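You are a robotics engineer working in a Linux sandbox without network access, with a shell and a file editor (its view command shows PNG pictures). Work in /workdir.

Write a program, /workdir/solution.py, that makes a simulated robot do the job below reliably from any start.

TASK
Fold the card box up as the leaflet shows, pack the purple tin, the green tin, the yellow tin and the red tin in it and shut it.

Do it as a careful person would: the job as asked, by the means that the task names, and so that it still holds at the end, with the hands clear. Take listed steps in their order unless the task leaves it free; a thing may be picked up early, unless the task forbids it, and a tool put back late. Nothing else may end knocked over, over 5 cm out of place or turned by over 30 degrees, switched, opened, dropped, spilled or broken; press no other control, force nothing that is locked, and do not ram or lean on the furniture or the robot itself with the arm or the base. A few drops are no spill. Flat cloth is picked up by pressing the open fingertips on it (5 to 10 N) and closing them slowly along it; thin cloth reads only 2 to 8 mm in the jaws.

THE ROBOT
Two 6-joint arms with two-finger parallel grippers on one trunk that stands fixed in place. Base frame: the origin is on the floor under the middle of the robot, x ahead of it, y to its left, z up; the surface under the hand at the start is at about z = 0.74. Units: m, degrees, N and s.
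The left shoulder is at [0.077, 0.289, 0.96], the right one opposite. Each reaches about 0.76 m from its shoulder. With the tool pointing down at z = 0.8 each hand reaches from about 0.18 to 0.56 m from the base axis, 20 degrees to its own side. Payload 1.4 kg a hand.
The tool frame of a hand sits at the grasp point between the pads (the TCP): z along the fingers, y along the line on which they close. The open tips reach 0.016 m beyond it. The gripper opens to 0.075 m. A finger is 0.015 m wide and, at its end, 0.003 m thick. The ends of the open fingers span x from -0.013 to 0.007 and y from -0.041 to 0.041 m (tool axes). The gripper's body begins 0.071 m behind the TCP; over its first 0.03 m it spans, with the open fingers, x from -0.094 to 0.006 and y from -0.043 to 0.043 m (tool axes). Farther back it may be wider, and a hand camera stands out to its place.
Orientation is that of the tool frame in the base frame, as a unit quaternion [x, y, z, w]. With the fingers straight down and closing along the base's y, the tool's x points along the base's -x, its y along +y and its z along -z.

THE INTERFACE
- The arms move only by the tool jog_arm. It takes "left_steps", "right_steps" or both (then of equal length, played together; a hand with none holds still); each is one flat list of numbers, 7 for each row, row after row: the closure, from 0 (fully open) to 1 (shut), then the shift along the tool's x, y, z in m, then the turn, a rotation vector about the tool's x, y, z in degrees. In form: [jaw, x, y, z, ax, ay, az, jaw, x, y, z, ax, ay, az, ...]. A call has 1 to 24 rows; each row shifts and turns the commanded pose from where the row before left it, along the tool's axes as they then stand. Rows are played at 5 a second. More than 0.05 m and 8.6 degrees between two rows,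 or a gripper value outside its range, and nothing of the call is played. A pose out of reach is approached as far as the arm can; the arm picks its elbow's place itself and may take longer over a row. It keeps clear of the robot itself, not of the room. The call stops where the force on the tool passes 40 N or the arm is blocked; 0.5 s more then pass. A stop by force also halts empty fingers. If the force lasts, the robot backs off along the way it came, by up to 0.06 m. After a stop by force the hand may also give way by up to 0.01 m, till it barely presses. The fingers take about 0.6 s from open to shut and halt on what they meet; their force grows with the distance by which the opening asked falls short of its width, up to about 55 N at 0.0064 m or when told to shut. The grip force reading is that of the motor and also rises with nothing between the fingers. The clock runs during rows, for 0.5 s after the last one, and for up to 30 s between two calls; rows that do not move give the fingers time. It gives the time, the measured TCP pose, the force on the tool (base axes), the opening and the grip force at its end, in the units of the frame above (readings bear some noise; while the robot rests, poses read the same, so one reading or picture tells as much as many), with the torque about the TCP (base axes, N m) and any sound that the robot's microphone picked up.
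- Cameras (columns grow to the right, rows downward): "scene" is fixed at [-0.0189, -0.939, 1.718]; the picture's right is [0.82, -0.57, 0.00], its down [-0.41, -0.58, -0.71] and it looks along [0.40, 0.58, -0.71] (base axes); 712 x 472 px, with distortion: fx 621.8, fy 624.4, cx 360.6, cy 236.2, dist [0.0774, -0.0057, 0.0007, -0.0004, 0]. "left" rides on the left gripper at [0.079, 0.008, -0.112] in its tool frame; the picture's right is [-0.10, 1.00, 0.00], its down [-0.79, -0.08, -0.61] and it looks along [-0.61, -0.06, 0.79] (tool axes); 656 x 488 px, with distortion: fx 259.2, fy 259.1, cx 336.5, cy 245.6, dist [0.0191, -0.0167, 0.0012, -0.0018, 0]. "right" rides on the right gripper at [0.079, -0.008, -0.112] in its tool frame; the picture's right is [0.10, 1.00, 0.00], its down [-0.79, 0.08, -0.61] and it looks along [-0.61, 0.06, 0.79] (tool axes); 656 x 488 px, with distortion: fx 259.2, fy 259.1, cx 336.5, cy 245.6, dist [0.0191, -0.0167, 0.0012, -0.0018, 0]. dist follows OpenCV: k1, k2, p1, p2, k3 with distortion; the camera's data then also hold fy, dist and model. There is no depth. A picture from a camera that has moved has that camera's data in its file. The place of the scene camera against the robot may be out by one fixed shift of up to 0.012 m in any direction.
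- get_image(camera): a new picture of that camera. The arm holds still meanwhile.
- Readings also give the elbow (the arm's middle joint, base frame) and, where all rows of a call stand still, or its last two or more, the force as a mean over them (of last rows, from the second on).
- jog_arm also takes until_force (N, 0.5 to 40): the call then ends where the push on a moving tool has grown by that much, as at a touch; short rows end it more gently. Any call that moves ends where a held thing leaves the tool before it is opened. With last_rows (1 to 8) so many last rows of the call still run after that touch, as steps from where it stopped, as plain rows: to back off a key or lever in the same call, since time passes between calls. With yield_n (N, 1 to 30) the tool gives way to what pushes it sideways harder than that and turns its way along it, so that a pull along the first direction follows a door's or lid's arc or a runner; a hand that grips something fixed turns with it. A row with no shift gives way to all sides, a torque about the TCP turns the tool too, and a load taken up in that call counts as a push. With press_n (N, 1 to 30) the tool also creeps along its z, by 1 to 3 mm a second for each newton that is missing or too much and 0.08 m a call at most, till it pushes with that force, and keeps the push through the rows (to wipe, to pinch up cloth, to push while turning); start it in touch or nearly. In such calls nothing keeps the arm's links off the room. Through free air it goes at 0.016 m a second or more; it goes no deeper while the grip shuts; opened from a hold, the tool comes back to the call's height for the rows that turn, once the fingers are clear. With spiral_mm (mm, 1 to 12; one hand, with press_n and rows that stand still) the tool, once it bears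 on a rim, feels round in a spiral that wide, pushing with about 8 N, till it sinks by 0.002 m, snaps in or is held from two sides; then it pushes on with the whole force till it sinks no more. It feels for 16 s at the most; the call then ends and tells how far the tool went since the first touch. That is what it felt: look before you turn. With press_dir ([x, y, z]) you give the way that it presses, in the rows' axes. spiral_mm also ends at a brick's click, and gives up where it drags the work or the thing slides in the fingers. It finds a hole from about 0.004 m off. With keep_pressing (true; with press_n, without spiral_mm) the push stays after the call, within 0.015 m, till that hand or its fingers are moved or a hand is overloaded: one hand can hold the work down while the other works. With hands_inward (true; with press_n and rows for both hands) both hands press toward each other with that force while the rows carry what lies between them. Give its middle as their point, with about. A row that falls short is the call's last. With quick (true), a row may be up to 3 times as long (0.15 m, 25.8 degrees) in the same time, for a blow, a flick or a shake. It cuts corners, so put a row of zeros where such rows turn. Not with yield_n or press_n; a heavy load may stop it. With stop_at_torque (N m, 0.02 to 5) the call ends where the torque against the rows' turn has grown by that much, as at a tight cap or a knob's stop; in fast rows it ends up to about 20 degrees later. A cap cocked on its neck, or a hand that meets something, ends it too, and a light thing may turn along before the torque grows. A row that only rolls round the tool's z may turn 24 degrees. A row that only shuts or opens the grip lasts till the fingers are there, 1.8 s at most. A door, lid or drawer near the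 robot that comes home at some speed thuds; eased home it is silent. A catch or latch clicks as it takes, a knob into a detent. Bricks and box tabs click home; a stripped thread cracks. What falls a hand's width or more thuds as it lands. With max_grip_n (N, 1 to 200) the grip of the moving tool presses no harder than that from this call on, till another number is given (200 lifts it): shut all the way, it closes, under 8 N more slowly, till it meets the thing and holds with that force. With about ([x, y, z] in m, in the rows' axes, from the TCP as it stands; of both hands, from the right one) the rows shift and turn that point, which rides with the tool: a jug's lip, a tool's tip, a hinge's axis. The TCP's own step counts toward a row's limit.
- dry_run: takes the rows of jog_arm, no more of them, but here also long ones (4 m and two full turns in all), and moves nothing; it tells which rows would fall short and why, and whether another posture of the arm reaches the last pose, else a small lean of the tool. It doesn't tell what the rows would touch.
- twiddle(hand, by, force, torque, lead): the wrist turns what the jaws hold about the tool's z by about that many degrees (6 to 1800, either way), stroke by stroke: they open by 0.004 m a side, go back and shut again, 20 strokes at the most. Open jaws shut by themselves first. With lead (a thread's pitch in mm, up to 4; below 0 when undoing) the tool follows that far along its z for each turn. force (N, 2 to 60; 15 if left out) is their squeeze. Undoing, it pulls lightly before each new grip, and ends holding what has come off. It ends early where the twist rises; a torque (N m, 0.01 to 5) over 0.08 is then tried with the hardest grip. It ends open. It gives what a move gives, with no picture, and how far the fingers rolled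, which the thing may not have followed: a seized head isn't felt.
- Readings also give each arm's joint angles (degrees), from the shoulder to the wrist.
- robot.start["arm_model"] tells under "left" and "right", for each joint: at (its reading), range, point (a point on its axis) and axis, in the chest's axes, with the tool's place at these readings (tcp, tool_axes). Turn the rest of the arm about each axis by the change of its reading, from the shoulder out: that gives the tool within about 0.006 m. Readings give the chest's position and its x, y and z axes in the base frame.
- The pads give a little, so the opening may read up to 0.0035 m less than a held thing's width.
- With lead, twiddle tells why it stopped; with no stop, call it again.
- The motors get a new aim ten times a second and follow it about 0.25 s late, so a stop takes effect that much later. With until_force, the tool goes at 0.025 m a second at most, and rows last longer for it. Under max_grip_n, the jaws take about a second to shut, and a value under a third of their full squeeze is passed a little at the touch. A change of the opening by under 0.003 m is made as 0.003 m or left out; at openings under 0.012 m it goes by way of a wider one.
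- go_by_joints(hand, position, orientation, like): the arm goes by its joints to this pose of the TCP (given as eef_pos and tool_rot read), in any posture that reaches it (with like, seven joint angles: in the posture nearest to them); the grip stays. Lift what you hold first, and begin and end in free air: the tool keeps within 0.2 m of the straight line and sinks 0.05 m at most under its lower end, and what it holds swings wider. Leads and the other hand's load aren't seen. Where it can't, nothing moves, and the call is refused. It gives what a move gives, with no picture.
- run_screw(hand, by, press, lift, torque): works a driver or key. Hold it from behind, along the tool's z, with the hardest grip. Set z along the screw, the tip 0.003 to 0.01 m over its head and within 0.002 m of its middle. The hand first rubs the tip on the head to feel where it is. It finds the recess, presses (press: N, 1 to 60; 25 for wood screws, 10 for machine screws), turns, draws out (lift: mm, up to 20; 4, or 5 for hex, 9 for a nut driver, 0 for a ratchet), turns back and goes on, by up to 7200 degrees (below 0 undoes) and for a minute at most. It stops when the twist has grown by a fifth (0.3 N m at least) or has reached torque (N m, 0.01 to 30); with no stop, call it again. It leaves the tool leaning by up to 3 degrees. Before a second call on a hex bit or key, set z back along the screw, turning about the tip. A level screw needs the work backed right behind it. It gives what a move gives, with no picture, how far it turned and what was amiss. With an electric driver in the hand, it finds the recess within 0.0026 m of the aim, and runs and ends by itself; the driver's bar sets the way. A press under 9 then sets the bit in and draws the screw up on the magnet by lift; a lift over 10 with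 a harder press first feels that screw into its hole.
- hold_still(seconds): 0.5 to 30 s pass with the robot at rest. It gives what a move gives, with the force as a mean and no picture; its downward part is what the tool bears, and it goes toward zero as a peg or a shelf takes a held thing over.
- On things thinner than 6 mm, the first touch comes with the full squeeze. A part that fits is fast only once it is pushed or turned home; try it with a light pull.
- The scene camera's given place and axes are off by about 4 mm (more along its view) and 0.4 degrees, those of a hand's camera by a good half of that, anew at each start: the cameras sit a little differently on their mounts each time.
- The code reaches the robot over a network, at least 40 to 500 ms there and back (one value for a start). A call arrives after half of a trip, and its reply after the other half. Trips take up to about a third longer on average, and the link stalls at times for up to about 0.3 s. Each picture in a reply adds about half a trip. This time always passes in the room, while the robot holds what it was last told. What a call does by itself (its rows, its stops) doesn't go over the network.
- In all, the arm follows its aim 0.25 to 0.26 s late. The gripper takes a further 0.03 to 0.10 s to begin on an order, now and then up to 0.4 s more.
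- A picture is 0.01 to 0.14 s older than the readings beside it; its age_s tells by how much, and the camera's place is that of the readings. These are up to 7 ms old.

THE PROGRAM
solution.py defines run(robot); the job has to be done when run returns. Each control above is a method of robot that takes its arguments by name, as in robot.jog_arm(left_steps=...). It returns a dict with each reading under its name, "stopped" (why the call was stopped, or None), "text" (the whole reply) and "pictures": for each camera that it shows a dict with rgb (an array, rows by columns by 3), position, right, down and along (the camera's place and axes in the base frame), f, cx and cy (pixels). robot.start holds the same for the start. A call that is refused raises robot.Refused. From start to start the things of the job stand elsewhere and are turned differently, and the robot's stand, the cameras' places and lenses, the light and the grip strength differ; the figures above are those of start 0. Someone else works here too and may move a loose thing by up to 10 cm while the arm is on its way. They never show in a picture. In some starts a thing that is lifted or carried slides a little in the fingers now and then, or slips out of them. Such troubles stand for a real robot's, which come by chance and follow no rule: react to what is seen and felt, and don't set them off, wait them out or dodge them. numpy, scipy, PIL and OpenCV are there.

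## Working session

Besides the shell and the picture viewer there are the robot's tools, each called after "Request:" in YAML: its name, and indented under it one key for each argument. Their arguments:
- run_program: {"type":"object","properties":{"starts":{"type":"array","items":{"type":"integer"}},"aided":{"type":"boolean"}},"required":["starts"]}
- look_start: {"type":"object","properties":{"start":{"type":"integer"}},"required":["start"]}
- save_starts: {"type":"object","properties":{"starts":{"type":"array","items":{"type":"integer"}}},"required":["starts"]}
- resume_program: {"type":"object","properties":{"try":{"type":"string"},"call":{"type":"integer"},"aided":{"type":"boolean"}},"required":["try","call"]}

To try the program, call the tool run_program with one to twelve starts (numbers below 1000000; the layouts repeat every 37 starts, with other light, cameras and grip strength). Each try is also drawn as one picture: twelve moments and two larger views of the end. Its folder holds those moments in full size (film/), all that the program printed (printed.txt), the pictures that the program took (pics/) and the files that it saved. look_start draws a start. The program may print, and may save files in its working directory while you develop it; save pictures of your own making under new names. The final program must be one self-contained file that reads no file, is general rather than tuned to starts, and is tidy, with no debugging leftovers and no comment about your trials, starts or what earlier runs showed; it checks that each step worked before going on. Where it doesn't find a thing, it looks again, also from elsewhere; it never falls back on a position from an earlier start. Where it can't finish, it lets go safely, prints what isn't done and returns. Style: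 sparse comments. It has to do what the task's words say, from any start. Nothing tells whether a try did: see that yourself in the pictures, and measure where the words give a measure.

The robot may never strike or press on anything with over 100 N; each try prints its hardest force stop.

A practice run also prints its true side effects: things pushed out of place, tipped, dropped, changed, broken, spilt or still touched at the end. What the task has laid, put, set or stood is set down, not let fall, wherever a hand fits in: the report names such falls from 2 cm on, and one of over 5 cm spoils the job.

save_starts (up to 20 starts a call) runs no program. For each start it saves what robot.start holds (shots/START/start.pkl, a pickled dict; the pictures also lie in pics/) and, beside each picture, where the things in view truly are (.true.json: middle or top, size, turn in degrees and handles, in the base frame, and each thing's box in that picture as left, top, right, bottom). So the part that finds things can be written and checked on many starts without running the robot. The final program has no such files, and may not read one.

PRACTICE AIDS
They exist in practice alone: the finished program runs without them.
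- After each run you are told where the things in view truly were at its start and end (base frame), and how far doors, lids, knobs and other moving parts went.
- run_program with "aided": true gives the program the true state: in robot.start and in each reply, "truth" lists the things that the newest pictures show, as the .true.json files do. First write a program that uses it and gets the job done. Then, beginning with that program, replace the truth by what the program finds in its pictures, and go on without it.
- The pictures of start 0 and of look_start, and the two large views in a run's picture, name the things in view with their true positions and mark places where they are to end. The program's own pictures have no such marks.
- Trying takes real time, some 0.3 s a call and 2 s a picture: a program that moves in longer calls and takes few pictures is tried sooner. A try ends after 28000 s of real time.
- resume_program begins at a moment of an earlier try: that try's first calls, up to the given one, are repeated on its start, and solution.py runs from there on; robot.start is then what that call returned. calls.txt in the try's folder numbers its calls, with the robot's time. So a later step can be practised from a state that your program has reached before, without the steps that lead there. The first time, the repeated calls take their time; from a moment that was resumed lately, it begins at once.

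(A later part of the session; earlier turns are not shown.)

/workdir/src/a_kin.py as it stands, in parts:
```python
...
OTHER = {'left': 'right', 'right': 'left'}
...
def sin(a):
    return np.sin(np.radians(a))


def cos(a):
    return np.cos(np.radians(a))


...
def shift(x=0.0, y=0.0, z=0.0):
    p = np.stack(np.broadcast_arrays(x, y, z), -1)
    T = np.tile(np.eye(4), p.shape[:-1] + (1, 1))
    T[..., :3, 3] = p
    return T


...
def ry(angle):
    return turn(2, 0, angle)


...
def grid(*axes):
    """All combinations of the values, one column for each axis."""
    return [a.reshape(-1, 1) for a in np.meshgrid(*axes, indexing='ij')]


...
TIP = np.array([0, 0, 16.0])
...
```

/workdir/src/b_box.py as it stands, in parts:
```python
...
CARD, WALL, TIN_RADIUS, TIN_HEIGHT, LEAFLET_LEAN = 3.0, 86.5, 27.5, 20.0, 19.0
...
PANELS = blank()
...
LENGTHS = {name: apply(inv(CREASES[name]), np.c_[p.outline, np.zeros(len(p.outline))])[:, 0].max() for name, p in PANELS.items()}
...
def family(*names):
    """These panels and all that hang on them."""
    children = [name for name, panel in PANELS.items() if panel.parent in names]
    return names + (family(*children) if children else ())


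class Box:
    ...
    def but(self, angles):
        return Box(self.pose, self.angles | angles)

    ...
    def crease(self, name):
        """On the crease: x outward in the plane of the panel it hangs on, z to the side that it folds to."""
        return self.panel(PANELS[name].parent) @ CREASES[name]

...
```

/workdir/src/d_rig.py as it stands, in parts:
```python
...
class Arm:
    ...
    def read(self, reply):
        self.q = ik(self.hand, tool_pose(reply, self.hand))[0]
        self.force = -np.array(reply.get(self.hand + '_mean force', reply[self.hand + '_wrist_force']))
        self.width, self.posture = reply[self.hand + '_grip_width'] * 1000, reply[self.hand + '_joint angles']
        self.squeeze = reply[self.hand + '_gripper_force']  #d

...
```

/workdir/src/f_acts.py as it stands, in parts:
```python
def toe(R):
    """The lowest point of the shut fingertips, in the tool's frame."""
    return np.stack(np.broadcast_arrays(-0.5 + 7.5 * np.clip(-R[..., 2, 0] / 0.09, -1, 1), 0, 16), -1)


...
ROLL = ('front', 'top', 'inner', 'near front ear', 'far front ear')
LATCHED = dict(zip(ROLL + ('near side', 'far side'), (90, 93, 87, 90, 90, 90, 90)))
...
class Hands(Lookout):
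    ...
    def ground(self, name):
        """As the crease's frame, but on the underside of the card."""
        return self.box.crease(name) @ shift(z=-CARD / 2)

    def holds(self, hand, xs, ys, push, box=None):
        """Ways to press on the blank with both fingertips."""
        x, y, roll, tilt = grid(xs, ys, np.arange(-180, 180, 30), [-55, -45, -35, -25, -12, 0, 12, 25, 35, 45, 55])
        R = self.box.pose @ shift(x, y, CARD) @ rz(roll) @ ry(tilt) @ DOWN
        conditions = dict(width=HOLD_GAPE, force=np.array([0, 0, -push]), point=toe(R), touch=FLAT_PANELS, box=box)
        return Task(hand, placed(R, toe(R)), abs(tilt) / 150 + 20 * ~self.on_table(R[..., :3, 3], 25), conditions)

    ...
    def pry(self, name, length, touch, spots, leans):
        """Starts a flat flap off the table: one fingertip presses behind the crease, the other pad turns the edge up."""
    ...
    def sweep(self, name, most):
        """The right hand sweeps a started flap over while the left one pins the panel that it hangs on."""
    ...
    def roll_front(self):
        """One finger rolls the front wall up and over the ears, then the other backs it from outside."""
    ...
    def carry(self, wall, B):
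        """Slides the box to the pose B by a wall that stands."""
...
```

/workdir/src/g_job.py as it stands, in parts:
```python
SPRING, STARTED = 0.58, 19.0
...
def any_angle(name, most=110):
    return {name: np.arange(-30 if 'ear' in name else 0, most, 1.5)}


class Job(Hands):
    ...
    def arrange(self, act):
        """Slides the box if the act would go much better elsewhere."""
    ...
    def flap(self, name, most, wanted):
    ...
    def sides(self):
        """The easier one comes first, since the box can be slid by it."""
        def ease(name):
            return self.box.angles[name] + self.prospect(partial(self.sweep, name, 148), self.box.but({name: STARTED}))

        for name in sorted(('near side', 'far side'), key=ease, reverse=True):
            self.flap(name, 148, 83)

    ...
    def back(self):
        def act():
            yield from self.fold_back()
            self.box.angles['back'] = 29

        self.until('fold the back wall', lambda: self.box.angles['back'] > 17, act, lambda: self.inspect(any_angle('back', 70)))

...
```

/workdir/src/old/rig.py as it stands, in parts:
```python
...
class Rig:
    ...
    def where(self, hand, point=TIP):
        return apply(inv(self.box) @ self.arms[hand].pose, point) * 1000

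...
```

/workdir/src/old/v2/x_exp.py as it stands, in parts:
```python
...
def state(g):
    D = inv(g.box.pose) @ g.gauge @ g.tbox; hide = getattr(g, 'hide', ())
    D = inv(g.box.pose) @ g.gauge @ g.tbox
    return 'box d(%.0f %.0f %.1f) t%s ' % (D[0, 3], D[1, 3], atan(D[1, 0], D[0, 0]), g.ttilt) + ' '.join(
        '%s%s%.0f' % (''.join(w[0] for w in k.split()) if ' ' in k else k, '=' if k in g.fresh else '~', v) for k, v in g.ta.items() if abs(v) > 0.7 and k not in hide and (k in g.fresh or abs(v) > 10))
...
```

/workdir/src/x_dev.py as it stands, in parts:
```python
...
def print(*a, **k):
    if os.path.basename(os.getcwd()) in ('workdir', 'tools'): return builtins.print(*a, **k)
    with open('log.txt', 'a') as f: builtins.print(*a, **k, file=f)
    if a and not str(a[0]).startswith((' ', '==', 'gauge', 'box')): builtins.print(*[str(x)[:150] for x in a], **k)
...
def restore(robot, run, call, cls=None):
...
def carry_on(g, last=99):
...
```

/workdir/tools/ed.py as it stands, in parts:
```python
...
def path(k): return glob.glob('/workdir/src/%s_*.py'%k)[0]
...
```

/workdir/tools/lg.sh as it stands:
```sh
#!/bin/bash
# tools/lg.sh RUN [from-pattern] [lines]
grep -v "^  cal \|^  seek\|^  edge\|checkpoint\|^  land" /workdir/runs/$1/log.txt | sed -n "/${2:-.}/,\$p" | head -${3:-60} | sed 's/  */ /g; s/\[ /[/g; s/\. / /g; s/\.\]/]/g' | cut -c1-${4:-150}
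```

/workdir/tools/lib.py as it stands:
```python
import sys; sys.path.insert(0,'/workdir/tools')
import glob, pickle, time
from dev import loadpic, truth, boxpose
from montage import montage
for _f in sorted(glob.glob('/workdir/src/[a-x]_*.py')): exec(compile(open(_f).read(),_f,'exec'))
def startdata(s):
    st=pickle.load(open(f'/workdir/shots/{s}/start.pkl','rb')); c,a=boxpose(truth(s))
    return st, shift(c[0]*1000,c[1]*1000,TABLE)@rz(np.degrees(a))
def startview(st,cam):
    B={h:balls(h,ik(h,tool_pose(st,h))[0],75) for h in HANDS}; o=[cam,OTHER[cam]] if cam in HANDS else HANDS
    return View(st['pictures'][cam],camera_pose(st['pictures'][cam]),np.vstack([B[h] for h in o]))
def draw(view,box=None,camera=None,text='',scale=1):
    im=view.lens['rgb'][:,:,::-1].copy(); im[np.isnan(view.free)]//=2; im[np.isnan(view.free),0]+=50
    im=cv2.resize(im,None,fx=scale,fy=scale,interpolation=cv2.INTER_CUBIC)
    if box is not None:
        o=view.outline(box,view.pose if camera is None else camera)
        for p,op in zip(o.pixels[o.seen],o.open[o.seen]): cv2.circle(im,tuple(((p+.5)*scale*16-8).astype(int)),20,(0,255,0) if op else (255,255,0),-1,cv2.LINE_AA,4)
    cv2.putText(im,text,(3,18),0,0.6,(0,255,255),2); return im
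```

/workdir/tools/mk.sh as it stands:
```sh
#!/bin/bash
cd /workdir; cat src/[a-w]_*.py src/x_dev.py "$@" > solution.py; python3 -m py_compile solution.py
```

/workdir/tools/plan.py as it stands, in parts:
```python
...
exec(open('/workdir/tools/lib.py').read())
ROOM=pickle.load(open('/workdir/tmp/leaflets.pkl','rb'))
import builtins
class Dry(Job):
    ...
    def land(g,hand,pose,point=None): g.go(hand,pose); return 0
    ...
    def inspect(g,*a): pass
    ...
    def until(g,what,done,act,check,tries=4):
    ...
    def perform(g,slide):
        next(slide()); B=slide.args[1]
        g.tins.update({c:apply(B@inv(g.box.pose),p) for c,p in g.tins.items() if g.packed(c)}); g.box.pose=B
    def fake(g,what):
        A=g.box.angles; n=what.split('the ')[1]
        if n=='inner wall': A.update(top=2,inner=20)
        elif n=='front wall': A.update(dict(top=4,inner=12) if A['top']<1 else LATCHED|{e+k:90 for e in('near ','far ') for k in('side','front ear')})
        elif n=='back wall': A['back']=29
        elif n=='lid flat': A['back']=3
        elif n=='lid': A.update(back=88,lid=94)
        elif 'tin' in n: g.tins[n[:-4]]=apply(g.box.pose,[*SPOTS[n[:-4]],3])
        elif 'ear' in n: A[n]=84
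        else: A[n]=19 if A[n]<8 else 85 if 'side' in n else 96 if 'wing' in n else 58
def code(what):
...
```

```bash
cd /workdir
tools/e <<'E'
cut('f',"# The front wall's three angles;","# The back wall's and","""# The front wall's three angles; then the tool's tilt, its opening, the fingertip's overlap and its push inward and up.
ROLLING = np.array([(0, 0, 0, 35, 0, 14, 0, 0), (0, 0, 0, 35, 0, 14, 1, 0), (15, 11, 46, 35, 0, 14, 1.3, 0.3), (35, 12, 50, 35, 0, 13, 1.8, -0.2),
                    (55, 13, 56, 35, 30, 12, 2.2, -1.4), (70, 14, 62, 35, 52, 12, 2, -2.8), (80, 15, 66, 34, 49, 12, 1.5, -3.8),
                    (87, 15, 65, 33, 47, 12, 2, -2.7), (88, 25, 90, 23, 41, 13, 2, -5), (89, 35, 110, 13, 28, 14, 2.5, -4.5),
                    (90, 45, 120, 3, 17, 16, 1.5, -2), (90, 58, 118, 0, 15, 10, 0, 0)], float)
""")
sub('f',"FLAT_PANELS = ('base', 'front', 'top', 'inner', 'back', 'lid')","FLAT_PANELS = ('base', 'front', 'top', 'back', 'lid')")
sub('f',"np.clip((stage - 11.5) / 1.5, 0, 1)","np.clip((stage - 9.5) / 1.5, 0, 1)")
sub('f',"""        z = np.maximum(edge[:, 2] - overlap * sin(heading), 0.5)
        low = z[0] < 12
        z[:2] = 0.5 if low else z[:2]
""","""        z = np.maximum(edge[:, 2] - overlap * sin(heading), 5)
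""")
sub('f',"""        point = (facing * gape / 2)[..., None] * [0, 1, 0] + TIP + (toe(R) - TIP) * (z < 15)[:, None]
""","""        point = (facing * gape / 2)[..., None] * [0, 1, 0] + TIP
""")
sub('f',"""        if low:
            poses = shift(z=self.land(hand, poses[0], point[i, 0])) @ poses
""","")
sub('f',"""        \"\"\"The right hand sweeps a started flap over while the left one pins the panel that it hangs on.\"\"\"
        hand, length, parent, G = 'right', LENGTHS[name], PANELS[name].parent, self.ground(name)
""","""        \"\"\"One hand sweeps a started flap over while the other pins the panel that it hangs on.\"\"\"
        hand, length, parent, G = 'left' if name == 'inner' else 'right', LENGTHS[name], PANELS[name].parent, self.ground(name)
""")
sub('f',"""        spots = s * np.array([-50, -30, -10]) if parent == 'base' else s * np.array([-25, -5, 15, 30]) if s else [-30, 0, 30]
        v, facing, lean, cant, wide = grid(spots, [-1, 1], [-15, -8, -3, 3, 10], [-35, -20, -10, 0, 10, 20, 35], [0, 1])
""","""        spots, leans, xs, ys = SWEEPS[name.split()[-1]]
        v, facing, lean, cant, wide = grid((s or 1) * np.array(spots), [-1, 1], leans, [-35, -20, -10, 0, 10, 20, 35], [0, 1])
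""")
sub('f',"(lean + 15) / 60 - 0.15 * wide","abs(lean - leans[0]) / 60 - 0.15 * wide")
sub('f',"""        if parent == 'base':
            hold = self.holds(OTHER[hand], s * np.array([-30, -10, 10]), [-10, 15, 40, 60], 25)
        else:
            hold = self.holds(OTHER[hand], [-25, 0, 25], [-200, -180, -160], 25)
""","""        hold = self.holds(OTHER[hand], (s or 1) * np.array(xs), ys, 25, self.box.but({name: most}) if name == 'inner' else None)
""")
sub('f',"# The front wall's three angles;","""# For each kind of flap: where along its crease it is swept and at which leans of the tool; where the blank is pinned meanwhile.
UPRIGHT = [-15, -8, -3, 3, 10]
SWEEPS = {'side': ([-50, -30, -10], UPRIGHT, [-30, -10, 10], [-10, 15, 40, 60]), 'inner': ([-15, 15], [-28, -35, -20], [-30, 0, 30], [100, 110]),
          'wing': ([-25, -5, 15, 30], UPRIGHT, [-25, 0, 25], [-200, -180, -160]), 'tuck': ([-30, 0, 30], UPRIGHT, [-25, 0, 25], [-200, -180, -160])}
# The front wall's three angles;""")
sub('f',"G = boxes.crease(wall) @ ry(90 - self.box.angles[wall]) @ shift(-3.3 * (wall == 'front'))","G = boxes.crease(wall) @ shift(-3.3 * (wall == 'front'))")
sub('f',"""    def pry(self, name, length, touch, spots, leans):
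        \"\"\"Starts a flat flap off the table: one fingertip presses behind the crease, the other pad turns the edge up.\"\"\"
        G = self.ground(name)
""","""    def pry(self, name):
        \"\"\"Starts a flat flap off the table: one fingertip presses behind the crease, the other pad turns the edge up.\"\"\"
        G, length, touch = self.ground(name), LENGTHS[name], family(name) + (PANELS[name].parent, 'front')
        spots, leans = ([-15, 0, 15], [27, 32, 37]) if name == 'inner' else ([-25, 0, 25], [17, 22, 27, 32])
""")
sub('f',"""        return self.box.crease(name) @ shift(z=-CARD / 2)""","""        return self.box.but({'top': 0}).crease(name) @ shift(z=-CARD / 2)""")
cut('g',"    def flap(self, name, most, wanted):","    def sides(self):","""    def flap(self, name, most, wanted):
        sweeps, states = [], any_angle(name)
        if 'side' in name:
            # Hard folding bends a side's ears back.
            side, ears = (a[:, 0] for a in grid(states[name], [0, -6, -12, -18]))
            states = {panel: (side if panel == name else ears)[(side > 65) | (ears == 0)] for panel in family(name)}

        def act():
            if self.box.angles[name] < 8:
                yield from self.pry(name)
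                self.box.angles[name] = STARTED
            else:
                yield from self.sweep(name, most)
                self.box.angles[name] = SPRING * (most - 10)
                sweeps.append(most)

        self.until('fold the ' + name, lambda: self.box.angles[name] >= wanted - 4 * len(sweeps), act, lambda: self.inspect(states), 7)

""")
cut('g',"    def curl(self):","    def back(self):","""    def front(self):
        front, curl = (a[:, 0] for a in grid(np.r_[0, 9:70:3], np.arange(28, 130, 4)))
        front, curl = front[curl < 70 + front], curl[curl < 70 + front]
        states = {name: np.r_[row, LATCHED[name]] for name, row in zip(ROLL, (front, 0.2 * curl, 0.8 * curl))}

        def act():
            # The ears could not be pressed down while a side leans outward.
            for side in SIDES:
                if self.box.angles[side] < 77:
                    yield from self.carry(side, self.box.pose)
                    self.box.angles[side] = 83
            yield from self.roll_front()

        self.until('fold the front wall', lambda: self.box.angles['front'] > 80, act, lambda: self.inspect(states), 5)
        self.box.angles.update(LATCHED)

""")
sub('g',"[self.sides, partial(self.front, False)]","[self.sides, partial(self.flap, 'inner', 106, 40)]")
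sub('g',"for name in ('near side', 'far side') if self.box","for name in SIDES if self.box")
sub('g',"sorted(('near side', 'far side'), key=ease","sorted(SIDES, key=ease")
sub('f',"LATCHED = dict(zip(ROLL + ('near side', 'far side'), (90,","SIDES = ('near side', 'far side')\nLATCHED = dict(zip(ROLL + SIDES, (90,")
E
python3 - <<'E'
import re
p='/workdir/tools/plan.py'; s=open(p).read()
s=s.replace("        if n=='inner wall': A.update(top=2,inner=20)\n        elif n=='front wall': A.update(dict(top=4,inner=12) if A['top']<1 else LATCHED","        if n=='front wall': A.update(LATCHED").replace("96 if 'wing' in n else 58","96 if 'wing' in n else 48 if n=='inner' else 58")
open(p,'w').write(s)
E
pkill -f tools/plan.py; (OMP_NUM_THREADS=1 timeout 500 python3 tools/plan.py -v 8 | cut -c1-130 | head -50 > tmp/p8.txt &) ; OMP_NUM_THREADS=1 timeout 280 python3 tools/plan.py 14; cat tmp/p8.txt
```

```text
14 420  -63  -4 lf223 | ->390,-68,0 ->390,-44,-10 ->420,28,0
  plan start the far side 1.18 cost 0.05 right
  plan fold the far side 1.05 cost 0.80 work 1.23 hold 1.24 gap 1.05
  plan start the near side 1.24 cost 0.05 right
  plan start the inner 1.21 cost 0.23 left
  plan fold the inner 1.11 cost 0.65 work 1.11 hold 1.34 gap 1.18
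  plan fold the near front ear 0.98 cost 0.07 work 0.98 hold 1.50 gap 2.52
  plan fold the far front ear 0.88 cost 0.60 work 0.88 hold 1.50 gap 1.16
  plan press the tabs home 1.00 cost 0.59 work 1.01 hold 1.50 gap 1.00
  plan fold the front wall 1.01 cost 0.32 work 1.01 hold 1.09 gap 1.14
  arrange -inf -> 0.46 ('front', array([390.,  28.]), -5)
  plan slide the box 1.42 cost 0.00 left
  plan fold the near back ear 0.96 cost 0.15 work 1.50 hold 0.96 gap 1.03
  plan fold the far back ear 1.01 cost 0.57 work 1.11 hold 1.01 gap 1.11
  plan fold the back wall 1.50 cost 0.10 work 1.50 hold 1.50 gap 3.09
  plan lay the lid flat 1.46 cost 0.00 work 1.50 hold 1.46 gap 3.90
  plan start the near wing 1.43 cost 0.05 right
  plan fold the near wing 1.18 cost 0.66 work 1.31 hold 1.24 gap 1.18
  why left j6[0]=-1.52 reach[0]=-1.20 far back ear[0]=-0.13
  plan start the far wing 0.50 cost 0.00 right
  arrange -1.03 -> 0.25 ('near side', array([370.,  16.]), -15)
  plan slide the box 1.50 cost 0.00 left
  plan fold the far wing 1.05 cost 0.72 work 1.05 hold 1.09 gap 1.19
  why left trunk[0]=-2.41 reach[0]=-2.18 near wing[1]=-0.42
  plan start the tuck 0.42 cost 0.25 right
  plan fold the tuck 0.80 cost 0.20 work 0.80 hold 0.81 gap 0.88
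  plan fold the back wall 1.50 cost 0.23 work 1.50 hold 1.50 gap 2.36
  arrange -0.15 -> -0.09 None
  why left inner[1]=0.12 top[1]=0.15 far front ear[1]=0.33
  why right far side[1]=-0.01 front[0]=0.13 green[0]=0.13
  plan pack the purple tin 0.12 cost 0.30 left
  plan pack the green tin 0.72 cost 0.22 right
  plan pack the yellow tin 0.60 cost 0.07 left
  why right reach[0]=-2.16 top[0]=0.04 inner[0]=0.09
  plan pack the red tin 0.60 cost 0.07 left
  plan shut the lid 0.76 cost 0.10 work 0.76 hold 0.81 gap 1.94
 8 342  -68 -23 lf187 | ->390,28,-5 ->370,16,-15 PT:0.1
```

```bash
cd /workdir && grep -n "'ear' in" src/*.py tools/plan.py | cut -c1-60; sed -i "s/'ear' in name/name.endswith('ear')/g" src/*.py; sed -i "s/'ear' in n:/n.endswith('ear'):/" tools/plan.py; ls runs/082_start8/at_*; cat > tmp/r.py <<'E'
def run(robot):
    g = restore(robot, '082_start8', 204); name = 'far side'
    side, ears = (a[:, 0] for a in grid(any_angle(name)[name], [0, -6, -12, -18]))
    g.inspect({panel: (side if panel == name else ears)[(side > 65) | (ears == 0)] for panel in family(name)})
    g.next = 1; carry_on(g, 4)
    g.verbose = 2; g.watch = ['front', 'top', 'inner', 'near side', 'far side', 'near front ear', 'far front ear']
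    try: g.arrange(g.roll_front); g.perform(g.roll_front)
    except Trouble as t: print(t)
    print('  end', g.state('left'))
E
tools/mk.sh tmp/r.py;  (OMP_NUM_THREADS=1 python3 tools/plan.py $(seq 0 36) > tmp/plan2.txt 2>&1 &)
```

```text
src/e_eyes.py:156:        bent = [name for name, angle in se
src/e_eyes.py:160:        self.box = Box(fit.box.pose, {name
src/g_job.py:14:    return {name: np.arange(-30 if 'ear' in 
tools/plan.py:49:        elif 'ear' in n: A[n]=84
runs/082_start8/at_174.pkl
runs/082_start8/at_204.pkl
runs/082_start8/at_225.pkl
runs/082_start8/at_254.pkl
runs/082_start8/at_274.pkl
runs/082_start8/at_313.pkl
```

Request:
resume_program:
  try: "082_start8"
  call: 204
  aided: true

```text
start 8: the program ran to its end; ended at 764 s after 169 calls; force stops 0; side effects: tin box is still touched; tin box right front ear is still touched; picture: runs/083_start8/film.png
truly, at the start (base frame, m): card box middle [0.342, -0.068, 0.741], turned 157.0 degrees; purple tin middle [0.214, 0.196, 0.75], turned 146.0 degrees; card box inside top [0.341, -0.07, 0.743], turned 157.0 degrees; green tin middle [0.308, 0.2, 0.75], turned -167.0 degrees; yellow tin middle [0.426, 0.208, 0.75], turned 88.0 degrees; red tin middle [0.499, 0.209, 0.75], turned -90.0 degrees; card box right side middle [0.239, -0.024, 0.741], turned to 0.0 degrees (shut 90.0, open 0.0); card box right back ear middle [0.195, -0.126, 0.741], turned to 0.0 degrees (shut 90.0, open 0.0); card box back wall middle [0.298, -0.171, 0.741], turned to -0.0 degrees (shut 90.0, open 0.0); card box right front ear middle [0.284, 0.079, 0.741], turned to -0.0 degrees (shut 90.0, open 0.0); card box inner wall middle [0.409, 0.087, 0.741], turned to -0.0 degrees (shut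 90.0, open 0.0); card box front wall middle [0.387, 0.035, 0.741], turned to -0.0 degrees (shut 90.0, open 0.0); card box wall top middle [0.398, 0.061, 0.741], turned to -0.0 degrees (shut 90.0, open 0.0); card box left side middle [0.445, -0.113, 0.741], turned to 0.0 degrees (shut 90.0, open 0.0); card box left back ear middle [0.401, -0.215, 0.741], turned to 0.0 degrees (shut 90.0, open 0.0); card box right lid wing middle [0.16, -0.232, 0.741], turned to 0.0 degrees (shut 90.0, open 0.0)
truly, at the end (base frame, m): card box middle [0.379, -0.067, 0.741], turned 166.0 degrees; purple tin middle [0.214, 0.196, 0.75], turned 146.0 degrees; card box inside top [0.379, -0.068, 0.743], turned 166.0 degrees; green tin middle [0.308, 0.2, 0.75], turned -167.0 degrees; yellow tin middle [0.427, 0.209, 0.75], turned 88.0 degrees; red tin middle [0.499, 0.209, 0.75], turned -90.0 degrees; card box right front ear middle [0.34, 0.03, 0.771], turned to 88.0 degrees (shut 90.0, open 0.0); card box front wall middle [0.406, 0.042, 0.742], turned to 0.1 degrees (shut 90.0, open 0.0); card box back wall middle [0.352, -0.176, 0.741], turned to 0.0 degrees (shut 90.0, open 0.0); card box wall top middle [0.413, 0.07, 0.742], turned to 0.1 degrees (shut 90.0, open 0.0); card box inner wall middle [0.418, 0.091, 0.759], turned to 43.3 degrees (shut 90.0, open 0.0); card box right back ear middle [0.262, -0.153, 0.766], turned to -4.7 degrees (shut 90.0, open 0.0); card box right side middle [0.291, -0.045, 0.767], turned to 81.7 degrees (shut 90.0, open 0.0); card box left back ear middle [0.447, -0.197, 0.766], turned to -16.6 degrees (shut 90.0, open 0.0); card box left side middle [0.465, -0.088, 0.767], turned to 84.9 degrees (shut 90.0, open 0.0); card box lid middle [0.326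, -0.28, 0.741], turned to -0.0 degrees (shut 90.0, open 0.0)
truly, parts that move: card box right side turns from 90 (shut) to 0 (open) degrees: 0 at the start, 0 to 142.9 on the way, 81.7 at the end; card box right back ear turns from 90 (shut) to 0 (open) degrees: 0 at the start, -17.9 to 0 on the way, -4.7 at the end; card box back wall turns from 90 (shut) to 0 (open) degrees: -0 at the start, -0 to 2.2 on the way, 0 at the end; card box right front ear turns from 90 (shut) to 0 (open) degrees: -0 at the start, -18 to 154.1 on the way, 88 at the end; card box inner wall turns from 90 (shut) to 0 (open) degrees: -0 at the start, -0 to 84.3 on the way, 43.3 at the end; card box front wall turns from 90 (shut) to 0 (open) degrees: -0 at the start, -1.8 to 11.4 on the way, 0.1 at the end; card box wall top turns from 90 (shut) to 0 (open) degrees: -0 at the start, -0 to 14.5 on the way, 0.1 at the end; card box left side turns from 90 (shut) to 0 (open) degrees: 0 at the start, 0 to 149.2 on the way, 84.9 at the end
the front wall is not between the fingers
```

```bash
cd /workdir && tools/lg.sh 083_start8 . 100 150 | grep -v "^ tilt\|^ hold"; cat tmp/plan2.txt
```

```text
 inspect #207 right 163/185 47/56 fix [-1.5 -0.7 1.1] d(-2 0 0.0) ns=79/84 nfe=3/-5 fs=85/87 ffe=-16/-17 fbe=-16/-17
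== fold the inner
 plan start the inner 0.76 cost 0.03 left
 v 15 facing -1 cant 0 most 37
 look #210 left 92/106 fix [-0.3 1.5 1.2] d(-1 -1 0.2) ns=79/84 nfe=1/-5
 u -19.7 [68 68 68 67 67 65 64 61 58 55] d(0 0 0.0) ns=84 nfe=-5 inner=40 top=9
 inspect #229 left 112/156 25/32 fix [3.8 -0 0.5] d(-1 1 0.8) inner=16/16 ns=76/84 nfe=-0/-5
== fold the inner
 arrange -0.19 -> -0.08 ('near side', array([370., -68]), -15)
 plan slide the box 1.50 cost 0.00 left
 look #231 left 84/99 fix [-1.3 3.1 -1 ] d(0 -2 0.2) ns=79/84 nfe=-0/-5
 inspect #238 left 133/146 fix [1.5 -3.8 1.1] d(2 2 -0.0) ns=82/84
 plan fold the inner 0.71 cost 0.53 work 0.96 hold 0.82 gap 0.71
 v [15] facing [-1] lean [-35] cant [-10] wide [0]
 look #240 left 182/228 fix [2.2 5.6 3.9] d(2 -2 -0.1) 
 lag left 8 [-0 -8 5] [-1 -8 -0]
 lag left 10 [-0 -7 6] [-3 -7 2]
 lag left 12 [-0 -6 6] [-1 -6 2]
 over d(2 0 -0.2) ns=84 inner=84 top=14
 inspect #261 right 129/148 18/21 fix [1.4 0.9 1.1] d(1 0 -0.2) inner=45/43 nfe=-6/-5
== fold the near front ear
 plan fold the near front ear 0.98 cost 0.07 work 0.98 hold 1.50 gap 3.72
 look #264 left 157/191 fix [-1.3 -2.4 2.5] d(3 4 0.4) inner=40/43 fs=83/86
 over d(3 4 0.4) nfe=154 fs=86
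 inspect #288 left 162/185 19/23 fix [2.9 3.3 2.7] d(2 0 0.3) nfe=84/82
== fold the far front ear
 plan fold the far front ear 0.78 cost 0.80 work 0.78 hold 1.50 gap 0.86
 look #290 left 120/150 fix [5.2 -1 1.3] d(-1 -1 0.9) 
 lag left 0 [-11 3 -7] [-4 0 -1]
 lag left 2 [9 -0 7] [-4 0 1]
 lag left 10 [-6 -0 -3] [2 -2 -0]
 over d(-1 -1 1.0) ffe=158
 inspect #315 left 157/191 12/23 fix [-3.1 -1.8 1.8] d(1 1 0.1) ffe=86/86
 inspect #317 left 116/144 17/23 fix [-1.8 -0.3 0.7] d(-1 1 -0.0) ffe=87/86
 plan press the tabs home 0.90 cost 0.72 work 1.10 hold 0.92 gap 0.90
 plan fold the front wall 1.06 cost 0.41 work 1.06 hold 1.50 gap 1.43
 v [15] facing [-1] cant [0] [-45]
 look #319 left 177/218 fix [-1.4 3.2 2.8] d(1 -1 -0.4) 
 0 lag [-0 3 -2] [-0 -0 -1] w0 front=0 top=1 inner=43 ns=82 fs=85 nfe=82 ffe=86
 2 lag [1 3 2] [-1 -1 1] w0 front=3 top=2 inner=48 ns=82 fs=85 nfe=82 ffe=86
 4 lag [1 2 4] [1 -2 3] w0 front=9 top=4 inner=57 ns=82 fs=85 nfe=82 ffe=86
 6 lag [-1 -0 1] [-3 -3 2] w0 front=11 top=7 inner=68 ns=82 fs=85 nfe=82 ffe=86
 8 lag [1 2 1] [-2 -0 2] w0 front=0 top=0 inner=43 ns=82 fs=85 nfe=82 ffe=86
 10 lag [-0 2 1] [-0 -0 0] w15 front=0 top=0 inner=43 ns=82 fs=85 nfe=82 ffe=86
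 12 lag [1 1 2] [-3 0 0] w30 front=0 top=0 inner=43 ns=82 fs=85 nfe=82 ffe=86
 14 lag [-0 0 2] [1 -1 -1] w42 front=0 top=0 inner=43 ns=82 fs=85 nfe=82 ffe=86
 16 lag [-2 0 1] [1 0 -2] w52 front=0 top=0 inner=43 ns=82 fs=85 nfe=82 ffe=86
 18 lag [0 -2 4] [-1 0 -1] w49 front=0 top=0 inner=43 ns=82 fs=85 nfe=82 ffe=86
 20 lag [1 -2 3] [3 -1 -0] w49 front=0 top=0 inner=43 ns=82 fs=85 nfe=82 ffe=86
 22 lag [-0 1 1] [3 -1 -1] w49 front=0 top=0 inner=43 ns=82 fs=85 nfe=82 ffe=86
 24 lag [2 1 2] [-1 -0 1] w46 front=0 top=0 inner=43 ns=82 fs=85 nfe=82 ffe=86
 26 lag [-2 1 -0] [3 -1 0] w43 front=0 top=0 inner=43 ns=82 fs=85 nfe=82 ffe=86
 28 lag [0 -0 2] [3 -1 -2] w40 front=0 top=0 inner=43 ns=82 fs=85 nfe=82 ffe=86
 30 lag [-1 0 1] [3 -2 -1] w34 front=0 top=0 inner=43 ns=82 fs=85 nfe=82 ffe=86
 32 lag [-1 3 -0] [2 -2 -1] w28 front=0 top=0 inner=43 ns=82 fs=85 nfe=82 ffe=86
 34 lag [1 0 -1] [2 -1 -0] w23 front=0 top=0 inner=43 ns=82 fs=85 nfe=82 ffe=86
 36 lag [2 -2 1] [-3 2 2] w16 front=0 top=0 inner=43 ns=82 fs=85 nfe=82 ffe=86
 38 lag [-1 -2 0] [-2 2 2] w16 front=0 top=0 inner=43 ns=82 fs=85 nfe=82 ffe=86
 40 lag [-6 -2 -5] [-2 0 -1] w16 front=0 top=0 inner=43 ns=82 fs=85 nfe=82 ffe=86
 rolled w 0.6 d(-0 -4 -0.2) nfe=88 inner=43
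the front wall is not between the fingers
 end d(-0 -4 -0.2) nfe=88 inner=43
 0 478 -191  -8 lf211 | ->400,-188,-5 ->440,-80,5 ->400,-68,-5 ->400,28,-5 YT:0.3 RT!
 1 372  -68 -10 lf160 | ->320,4,-10 ->370,-20,-10 ->390,28,-5 ->400,-8,-10 ->400,64,0
 2 325  -47  11 lf216 | ->400,4,-5 ->380,-44,-10 ->400,28,-5 ->380,28,0 PT:0.3 ->400,64,0
```

```bash
cd /workdir
cat > tmp/qs3.py <<'E'
import numpy as np, sys
from scipy.optimize import minimize
S=lambda a:np.sin(np.radians(a)); C=lambda a:np.cos(np.radians(a)); rad=np.pi/180
def energy(th,mx,My):
    mx=np.maximum(mx,11); rest=0.565*(mx-11)-np.where(mx>12,2,0); k=My/(mx-rest); e=np.minimum(th,mx)-rest
    return ((0.5*k*e*e+My*np.maximum(th-mx,0))*rad).sum()
def geo(f,t,i):
    T=np.array([0,1.5])+51*np.array([C(f),S(f)]); I=T+6.9*np.array([C(f+t),S(f+t)]); h=f+t+i
    return T,I,np.array([C(h),S(h)]),np.array([S(h),-C(h)])
def tips(r):
    f,t,i,tilt,w,ov=r[:6]; T,I,e,n=geo(f,t,i); A=I+(50-ov)*e+1.5*n
    return A,A+w*np.array([C(tilt),-S(tilt)])
def sim(rows,err=(0,0),mu=0.42,pre=(0,14,84),My=(215,200,200),K=2.0,x0=None):
    st=np.linspace(0,len(rows)-1,6*(len(rows)-1)+1); R=np.array([np.interp(st,range(len(rows)),c) for c in np.transpose(rows)]).T
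    x=np.array(R[0,:3]); mx=np.array(pre,float); out=[]; N=2; d0=None; My=np.array(My); ft=0
    for s,r in zip(st,R):
        A,B=tips(r); A=A+np.array(err); B=B+np.array(err)
        def parts(x):
            T,I,e,n=geo(*x); pen=1.5-(A-I)@n; d=(A-I)@e; nf=np.array([S(x[0]),-C(x[0])]); rb=(B-[0,1.5])@[C(x[0]),S(x[0])]
            return pen,d,(1.5-(B-[0,1.5])@nf)*(rb<55)
        if d0 is None: d0=parts(x)[1]
        for it in range(3):
            def E(y):
                pen,d,pb=parts(y); g=abs(K*(d-d0)); lim=mu*N
                return energy(y,mx,My)+15*rad*np.sqrt((y-x)**2+.05).sum()+K/2*(max(pen,0)**2+max(pb,0)**2)+(g*g/2/K if g<lim else lim*(g-lim/2)/K)
            y=minimize(E,x,method='BFGS').x; N=0.5*N+0.5*K*max(parts(y)[0],0)
        x=y; mx=np.maximum(mx,x); pen,d,pb=parts(x); ft=np.clip(K*(d-d0),-mu*N,mu*N); d0=d-ft/K
        T,I,e,n=geo(*x); F=-N*n+ft*e-K*max(pb,0)*np.array([S(x[0]),-C(x[0])])
        ear=(I[1]+(-3.3-I[0])*e[1]/e[0]-1.6) if e[0]<-0.3 and I[0]>-3.3>I[0]+50*e[0] else 99
        out.append([s,*x,d,K*max(pb,0),-F[0],F[1],ear,*A,*B])
    return np.array(out)
np.set_printoptions(suppress=True,precision=1,linewidth=150)
def report(rows):
    print('  s   f   t   i   d   NB push lift ear  A  B'); print(sim(rows)[::6])
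    for kw in(dict(),dict(mu=.25),dict(pre=(0,14,68)),dict(pre=(0,25,100)),dict(pre=(90,30,110))):
        print(kw,*['%s f%.0f/%.0f d%.0f-%.0f |'%(e,o[:,1].max(),o[o[:,1:4].sum(1)>180,1].min(),o[:,4].min(),o[:,4].max()) for e in((-4,0),(4,0),(0,4),(0,-4)) for o in [sim(rows,e,**kw)]])
if __name__=='__main__':
    report([(8,5,57,35,0,34),(30,6,58,35,0,33),(55,6,58,35,10,32),(78,6,58,36,38,30),(84,7,62,38,44,22),(86,8,70,35,46,14),(87,12,86,26,43,14),(89,30,105,15,32,15),(90,45,120,3,17,16)])
E
OMP_NUM_THREADS=1 python3 tmp/qs3.py
```

```text
  s   f   t   i   d   NB push lift ear  A  B
[[  0.    7.9   4.7  52.7  16.2   0.    2.3   1.4  99.   64.1  24.7  64.1  24.7]
 [  1.   30.4   5.1  52.4  16.8   0.    3.3   1.5  99.   50.1  48.1  50.1  48.1]
 [  2.   55.5   5.3  52.3  17.7   0.    3.6  -0.   99.   25.2  65.8  33.4  60. ]
 [  3.   78.6   5.5  52.5  19.6   0.    3.2  -1.4  70.1  -3.5  71.7  27.2  49.4]
 [  4.   87.1   6.1  53.7  25.3   0.    2.7  -1.8  61.3 -19.1  73.2  15.6  46.1]
 [  5.   94.1   6.7  55.5  28.6   0.    2.3  -2.2  99.  -31.1  70.6   6.6  44.2]
 [  6.   94.9  11.5  73.2  28.1   0.    0.3  -5.9  99.  -34.4  57.6   4.2  38.8]
 [  7.   86.5  49.4  81.1  34.6   1.6   0.1  -5.9  54.5 -28.7  35.3   2.2  27. ]
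 [  8.   80.4  75.4  81.6  34.4   6.9   2.9  -3.6  44.4 -15.1  24.9   1.8  24. ]]
{} (-4, 0) f96/89 d14-33 | (4, 0) f93/71 d19-37 | (0, 4) f88/81 d20-36 | (0, -4) f103/80 d13-38 |
{'mu': 0.25} (-4, 0) f93/88 d14-39 | (4, 0) f90/69 d20-38 | (0, 4) f86/80 d20-40 | (0, -4) f101/78 d13-39 |
{'pre': (0, 14, 68)} (-4, 0) f103/90 d13-30 | (4, 0) f99/72 d17-34 | (0, 4) f97/82 d19-30 | (0, -4) f106/81 d11-35 |
{'pre': (0, 25, 100)} (-4, 0) f90/87 d15-48 | (4, 0) f78/69 d22-55 | (0, 4) f85/78 d21-59 | (0, -4) f85/76 d15-44 |
{'pre': (90, 30, 110)} (-4, 0) f90/87 d-14-39 | (4, 0) f79/72 d-15-41 | (0, 4) f85/79 d-10-41 | (0, -4) f85/78 d-18-43 |
```

```bash
cd /workdir && cat > tmp/t.py <<'E'
import sys; sys.path.insert(0,'/workdir/tmp'); from qs3 import *
report([(8,5,57,35,0,34),(30,6,58,35,0,33),(52,6,58,35,10,31),(64,6,60,36,38,23),(72,7,64,38,48,15),(80,8,70,36,47,13),(87,12,84,27,42,14),(89,30,105,15,30,15),(90,45,120,3,16,16)])
E
OMP_NUM_THREADS=1 python3 tmp/t.py
```

```text
  s   f   t   i   d   NB push lift ear  A  B
[[  0.    7.9   4.7  52.7  16.2   0.    2.3   1.4  99.   64.1  24.7  64.1  24.7]
 [  1.   30.4   5.1  52.4  16.8   0.    3.3   1.5  99.   50.1  48.1  50.1  48.1]
 [  2.   52.6   5.3  52.4  18.6   0.    3.5   0.2  99.   28.1  65.3  36.3  59.5]
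 [  3.   65.5   6.   53.6  25.7  -0.    3.2  -0.7  90.6   8.5  75.5  39.3  53.1]
 [  4.   74.8   7.   56.9  32.5   0.    2.8  -1.4  71.5 -10.   79.   27.9  49.5]
 [  5.   84.9   7.9  59.9  32.3   0.    2.3  -2.5  61.4 -24.6  73.9  13.4  46.2]
 [  6.   90.8  12.2  75.4  32.1   0.    0.7  -5.4  57.6 -34.4  58.9   3.   39.8]
 [  7.   88.9  47.7  82.5  33.    3.4   1.3  -6.   99.  -28.7  35.3   0.3  27.5]
 [  8.   81.9  75.   82.5  33.7   7.7   3.8  -3.9  46.1 -15.1  24.9   0.9  24.1]]
{} (-4, 0) f96/92 d14-38 | (4, 0) f87/73 d19-35 | (0, 4) f88/82 d20-40 | (0, -4) f99/81 d13-37 |
{'mu': 0.25} (-4, 0) f96/90 d14-40 | (4, 0) f82/71 d20-37 | (0, 4) f89/83 d20-49 | (0, -4) f96/80 d13-38 |
{'pre': (0, 14, 68)} (-4, 0) f101/92 d13-29 | (4, 0) f94/74 d18-33 | (0, 4) f92/80 d19-32 | (0, -4) f103/82 d12-35 |
{'pre': (0, 25, 100)} (-4, 0) f94/90 d15-64 | (4, 0) f79/72 d22-71 | (0, 4) f87/81 d21-73 | (0, -4) f85/79 d15-62 |
{'pre': (90, 30, 110)} (-4, 0) f94/90 d-14-44 | (4, 0) f80/73 d-15-43 | (0, 4) f88/82 d-10-48 | (0, -4) f86/80 d-18-43 |
```

```bash
cd /workdir && tools/e <<'E'
cut('f',"ROLLING = np.array(","# The back wall's and","""ROLLING = np.array([(0, 0, 0, 35, 0, 26, 0, 0), (0, 0, 0, 35, 0, 26, 0.7, 0.3), (8, 5, 55, 35, 0, 33, 2.3, 1.4), (30, 6, 56, 35, 0, 33, 3.3, 1.5),
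                    (52, 6, 57, 35, 10, 31, 3.5, 0.2), (63, 6, 60, 36, 38, 23, 3.2, -0.7), (70, 7, 64, 38, 48, 16, 2.8, -1.4),
                    (78, 8, 70, 36, 46, 14, 2.3, -2.5), (86, 12, 84, 27, 40, 14, 0.7, -5), (88, 30, 105, 15, 29, 15, 1, -5.5),
                    (90, 45, 120, 3, 16, 16, 1.5, -3), (90, 58, 118, 0, 15, 10, 0, 0)], float)
""")
sub('f',"np.clip((stage - 9.5) / 1.5, 0, 1)","np.clip(1 + (stage - stage[-1]) / 1.5, 0, 1)")
E
cat > tmp/r.py <<'E'
def run(robot):
    g = restore(robot, '083_start8', 317)
    g.verbose = 2; g.watch = ['front', 'top', 'inner', 'near side', 'far side', 'near front ear', 'far front ear']
    try: g.arrange(g.roll_front); g.perform(g.roll_front)
    except Trouble as t: print(t)
    print('  end', g.state('left'))
E
tools/mk.sh tmp/r.py
```

```text
(no output)
```

Request:
resume_program:
  try: "083_start8"
  call: 317
  aided: true

```text
start 8: the program ran to its end; ended at 788 s after 76 calls; force stops 0; side effects: none; picture: runs/084_start8/film.png
truly, at the start (base frame, m): card box middle [0.342, -0.068, 0.741], turned 157.0 degrees; purple tin middle [0.214, 0.196, 0.75], turned 146.0 degrees; card box inside top [0.341, -0.07, 0.743], turned 157.0 degrees; green tin middle [0.308, 0.2, 0.75], turned -167.0 degrees; yellow tin middle [0.426, 0.208, 0.75], turned 88.0 degrees; red tin middle [0.499, 0.209, 0.75], turned -90.0 degrees; card box right side middle [0.239, -0.024, 0.741], turned to 0.0 degrees (shut 90.0, open 0.0); card box right back ear middle [0.195, -0.126, 0.741], turned to 0.0 degrees (shut 90.0, open 0.0); card box back wall middle [0.298, -0.171, 0.741], turned to -0.0 degrees (shut 90.0, open 0.0); card box right front ear middle [0.284, 0.079, 0.741], turned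 to -0.0 degrees (shut 90.0, open 0.0); card box inner wall middle [0.409, 0.087, 0.741], turned to -0.0 degrees (shut 90.0, open 0.0); card box front wall middle [0.387, 0.035, 0.741], turned to -0.0 degrees (shut 90.0, open 0.0); card box wall top middle [0.398, 0.061, 0.741], turned to -0.0 degrees (shut 90.0, open 0.0); card box left side middle [0.445, -0.113, 0.741], turned to 0.0 degrees (shut 90.0, open 0.0); card box left back ear middle [0.401, -0.215, 0.741], turned to 0.0 degrees (shut 90.0, open 0.0); card box right lid wing middle [0.16, -0.232, 0.741], turned to 0.0 degrees (shut 90.0, open 0.0)
truly, at the end (base frame, m): card box middle [0.38, -0.065, 0.742], turned 166.0 degrees; purple tin middle [0.214, 0.196, 0.75], turned 146.0 degrees; card box inside top [0.38, -0.066, 0.743], turned 166.0 degrees; green tin middle [0.308, 0.2, 0.75], turned -167.0 degrees; yellow tin middle [0.427, 0.209, 0.75], turned 88.0 degrees; red tin middle [0.499, 0.209, 0.75], turned -90.0 degrees; card box wall top middle [0.4, 0.016, 0.793], turned to 78.4 degrees (shut 90.0, open 0.0); card box inner wall middle [0.399, 0.013, 0.769], turned to 100.6 degrees (shut 90.0, open 0.0); card box front wall middle [0.401, 0.02, 0.767], turned to 89.6 degrees (shut 90.0, open 0.0); card box right front ear middle [0.344, 0.03, 0.768], turned to 89.6 degrees (shut 90.0, open 0.0); card box left side middle [0.465, -0.085, 0.767], turned to 88.8 degrees (shut 90.0, open 0.0); card box right side middle [0.296, -0.044, 0.767], turned to 88.8 degrees (shut 90.0, open 0.0); box leaflet middle [0.629, -0.106, 0.873], turned -96.0 degrees; card box left back ear middle [0.446, -0.195, 0.767], turned to -16.6 degrees (shut 90.0, open 0.0); card box right back ear middle [0.267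, -0.152, 0.767], turned to -4.7 degrees (shut 90.0, open 0.0); card box back wall middle [0.353, -0.174, 0.742], turned to -0.2 degrees (shut 90.0, open 0.0)
truly, parts that move: card box right side turns from 90 (shut) to 0 (open) degrees: 0 at the start, 0 to 92.8 on the way, 88.8 at the end; card box right back ear turns from 90 (shut) to 0 (open) degrees: 0 at the start, -4.7 to 0 on the way, -4.7 at the end; card box back wall turns from 90 (shut) to 0 (open) degrees: -0 at the start, -0.4 to 2.2 on the way, -0.2 at the end; card box right front ear turns from 90 (shut) to 0 (open) degrees: -0 at the start, -4.7 to 154.1 on the way, 89.6 at the end; card box inner wall turns from 90 (shut) to 0 (open) degrees: -0 at the start, -0 to 125.9 on the way, 100.6 at the end; card box front wall turns from 90 (shut) to 0 (open) degrees: -0 at the start, -1.8 to 90.5 on the way, 89.6 at the end; card box wall top turns from 90 (shut) to 0 (open) degrees: -0 at the start, -0 to 80.1 on the way, 78.4 at the end; card box left side turns from 90 (shut) to 0 (open) degrees: 0 at the start, 0 to 93.2 on the way, 88.8 at the end
STOP left stopped in row 3 (left hand): the held thing left the tool; the commanded pose is now the measured one
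STOP left stopped in row 3 (left hand): the held thing left the tool; the commanded pose is now the measured one
```

```bash
cd /workdir && tools/lg.sh 084_start8 . 100 150 | grep -v "^ tilt\|^ hold"; tail -n +4 tmp/plan2.txt
```

```text
 plan press the tabs home 0.90 cost 0.72 work 1.10 hold 0.92 gap 0.90
 plan fold the front wall 1.06 cost 0.41 work 1.06 hold 1.50 gap 1.45
 v [15] facing [-1] cant [0] [-45]
 look #319 left 168/212 fix [-0.8 3.4 3 ] d(1 -2 -0.3) 
 0 lag [-2 2 -3] [-1 -0 1] w0 front=0 top=1 inner=43 ns=82 fs=85 nfe=82 ffe=86
 2 lag [1 3 -1] [-2 -1 1] w0 front=0 top=1 inner=46 ns=82 fs=85 nfe=82 ffe=86
 4 lag [-0 3 -0] [-0 -2 2] w0 front=5 top=4 inner=59 ns=82 fs=85 nfe=82 ffe=86
 6 lag [1 1 2] [-1 -3 3] w0 front=14 top=5 inner=59 ns=82 fs=85 nfe=82 ffe=86
 8 lag [-0 1 1] [-1 -3 3] w0 front=26 top=6 inner=59 ns=82 fs=85 nfe=82 ffe=86
 10 lag [-0 0 -0] [-2 -4 2] w6 front=32 top=7 inner=69 ns=82 fs=85 nfe=82 ffe=86
 12 lag [0 -1 1] [-0 -3 1] w10 front=37 top=8 inner=75 ns=82 fs=85 nfe=82 ffe=86
 14 lag [0 0 -0] [1 -3 1] w24 front=44 top=8 inner=74 ns=82 fs=85 nfe=82 ffe=86
 16 lag [0 -1 2] [-0 -3 -0] w38 front=48 top=9 inner=78 ns=82 fs=85 nfe=82 ffe=86
 18 lag [-1 -1 1] [1 -3 -2] w43 front=52 top=9 inner=77 ns=82 fs=85 nfe=82 ffe=86
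 20 lag [-1 -1 -1] [1 -2 -3] w48 front=57 top=8 inner=77 ns=82 fs=85 nfe=82 ffe=86
 22 lag [-0 0 -1] [2 -3 -2] w48 front=63 top=9 inner=78 ns=81 fs=85 nfe=84 ffe=86
 24 lag [0 0 1] [-2 -2 -3] w45 front=67 top=10 inner=83 ns=81 fs=85 nfe=84 ffe=86
 26 lag [-0 -2 1] [2 -2 -3] w42 front=71 top=10 inner=92 ns=81 fs=85 nfe=85 ffe=87
 28 lag [-0 -2 -1] [-2 -2 -7] w40 front=78 top=10 inner=96 ns=82 fs=84 nfe=94 ffe=88
STOP left stopped in row 3 (left hand): the held thing left the tool; the commanded pose is now the measured one
 at call 358 ['run1909', 'perform1642', 'roll_front1384', 'follow861'] q [-33 48 83 42 18 -21] now [-33 48 83 41 20 -22] trunk 8.45 F [0 -2 -2] w 35
 30 lag [1 -0 1] [3 0 -4] w35 front=87 top=10 inner=113 ns=85 fs=85 nfe=89 ffe=89
 32 lag [1 1 -0] [0 1 -3] w30 front=90 top=11 inner=126 ns=86 fs=86 nfe=90 ffe=90
 34 lag [1 2 -3] [3 -1 -7] w23 front=90 top=24 inner=126 ns=86 fs=86 nfe=90 ffe=90
 36 lag [1 3 -4] [3 -1 -8] w16 front=90 top=40 inner=123 ns=87 fs=87 nfe=90 ffe=90
 38 lag [2 2 -2] [0 0 -6] w16 front=90 top=46 inner=122 ns=87 fs=87 nfe=90 ffe=90
STOP left stopped in row 3 (left hand): the held thing left the tool; the commanded pose is now the measured one
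 at call 369 ['run1909', 'perform1642', 'roll_front1384', 'follow861'] q [-49 32 129 -20 -25 -28] now [-49 31 128 -19 -23 -29] trunk 3.42 F [1 1 -1] w
 40 lag [2 3 -2] [0 1 -2] w14 front=90 top=51 inner=122 ns=88 fs=88 nfe=90 ffe=90
 rolled w 9.0 d(0 -2 -0.1) ns=88 nfe=90 inner=121 front=90 top=58 fs=88 ffe=90
 astray right True [0.2 5.8 0 4.6 3.1 1.1]
 astray right False [-0 -0.1 -0.1 0.5 0.6 0.2]
 look #379 right 65/87 fix [-0.3 -1 0.4] d(0 -0 -0.1) 
 pressed [-2 -49.1 56.2] [-1 1 -29] d(0 -0 0.0) inner=100 top=80
 end d(0 -0 -0.0) inner=101 top=78
 3 369 -141   4 lf170 | ->340,-128,-15 ->390,-8,-5 ->370,-20,-10
 4 363   25  -3 lf220 | pNS:1.2c20.0 ->390,16,-5 RT:0.2 ->400,64,0
 5 301 -160  -5 lf230 | ->390,-92,0 ->390,-128,-5 ->340,-44,-10 ->360,-80,-10 ->380,16,-5 PT:0.1 RT:0.1
 6 404 -185 -19 lf181 | ->390,-200,-10 ->400,-92,-10 YT:0.2 ->400,28,-5
```

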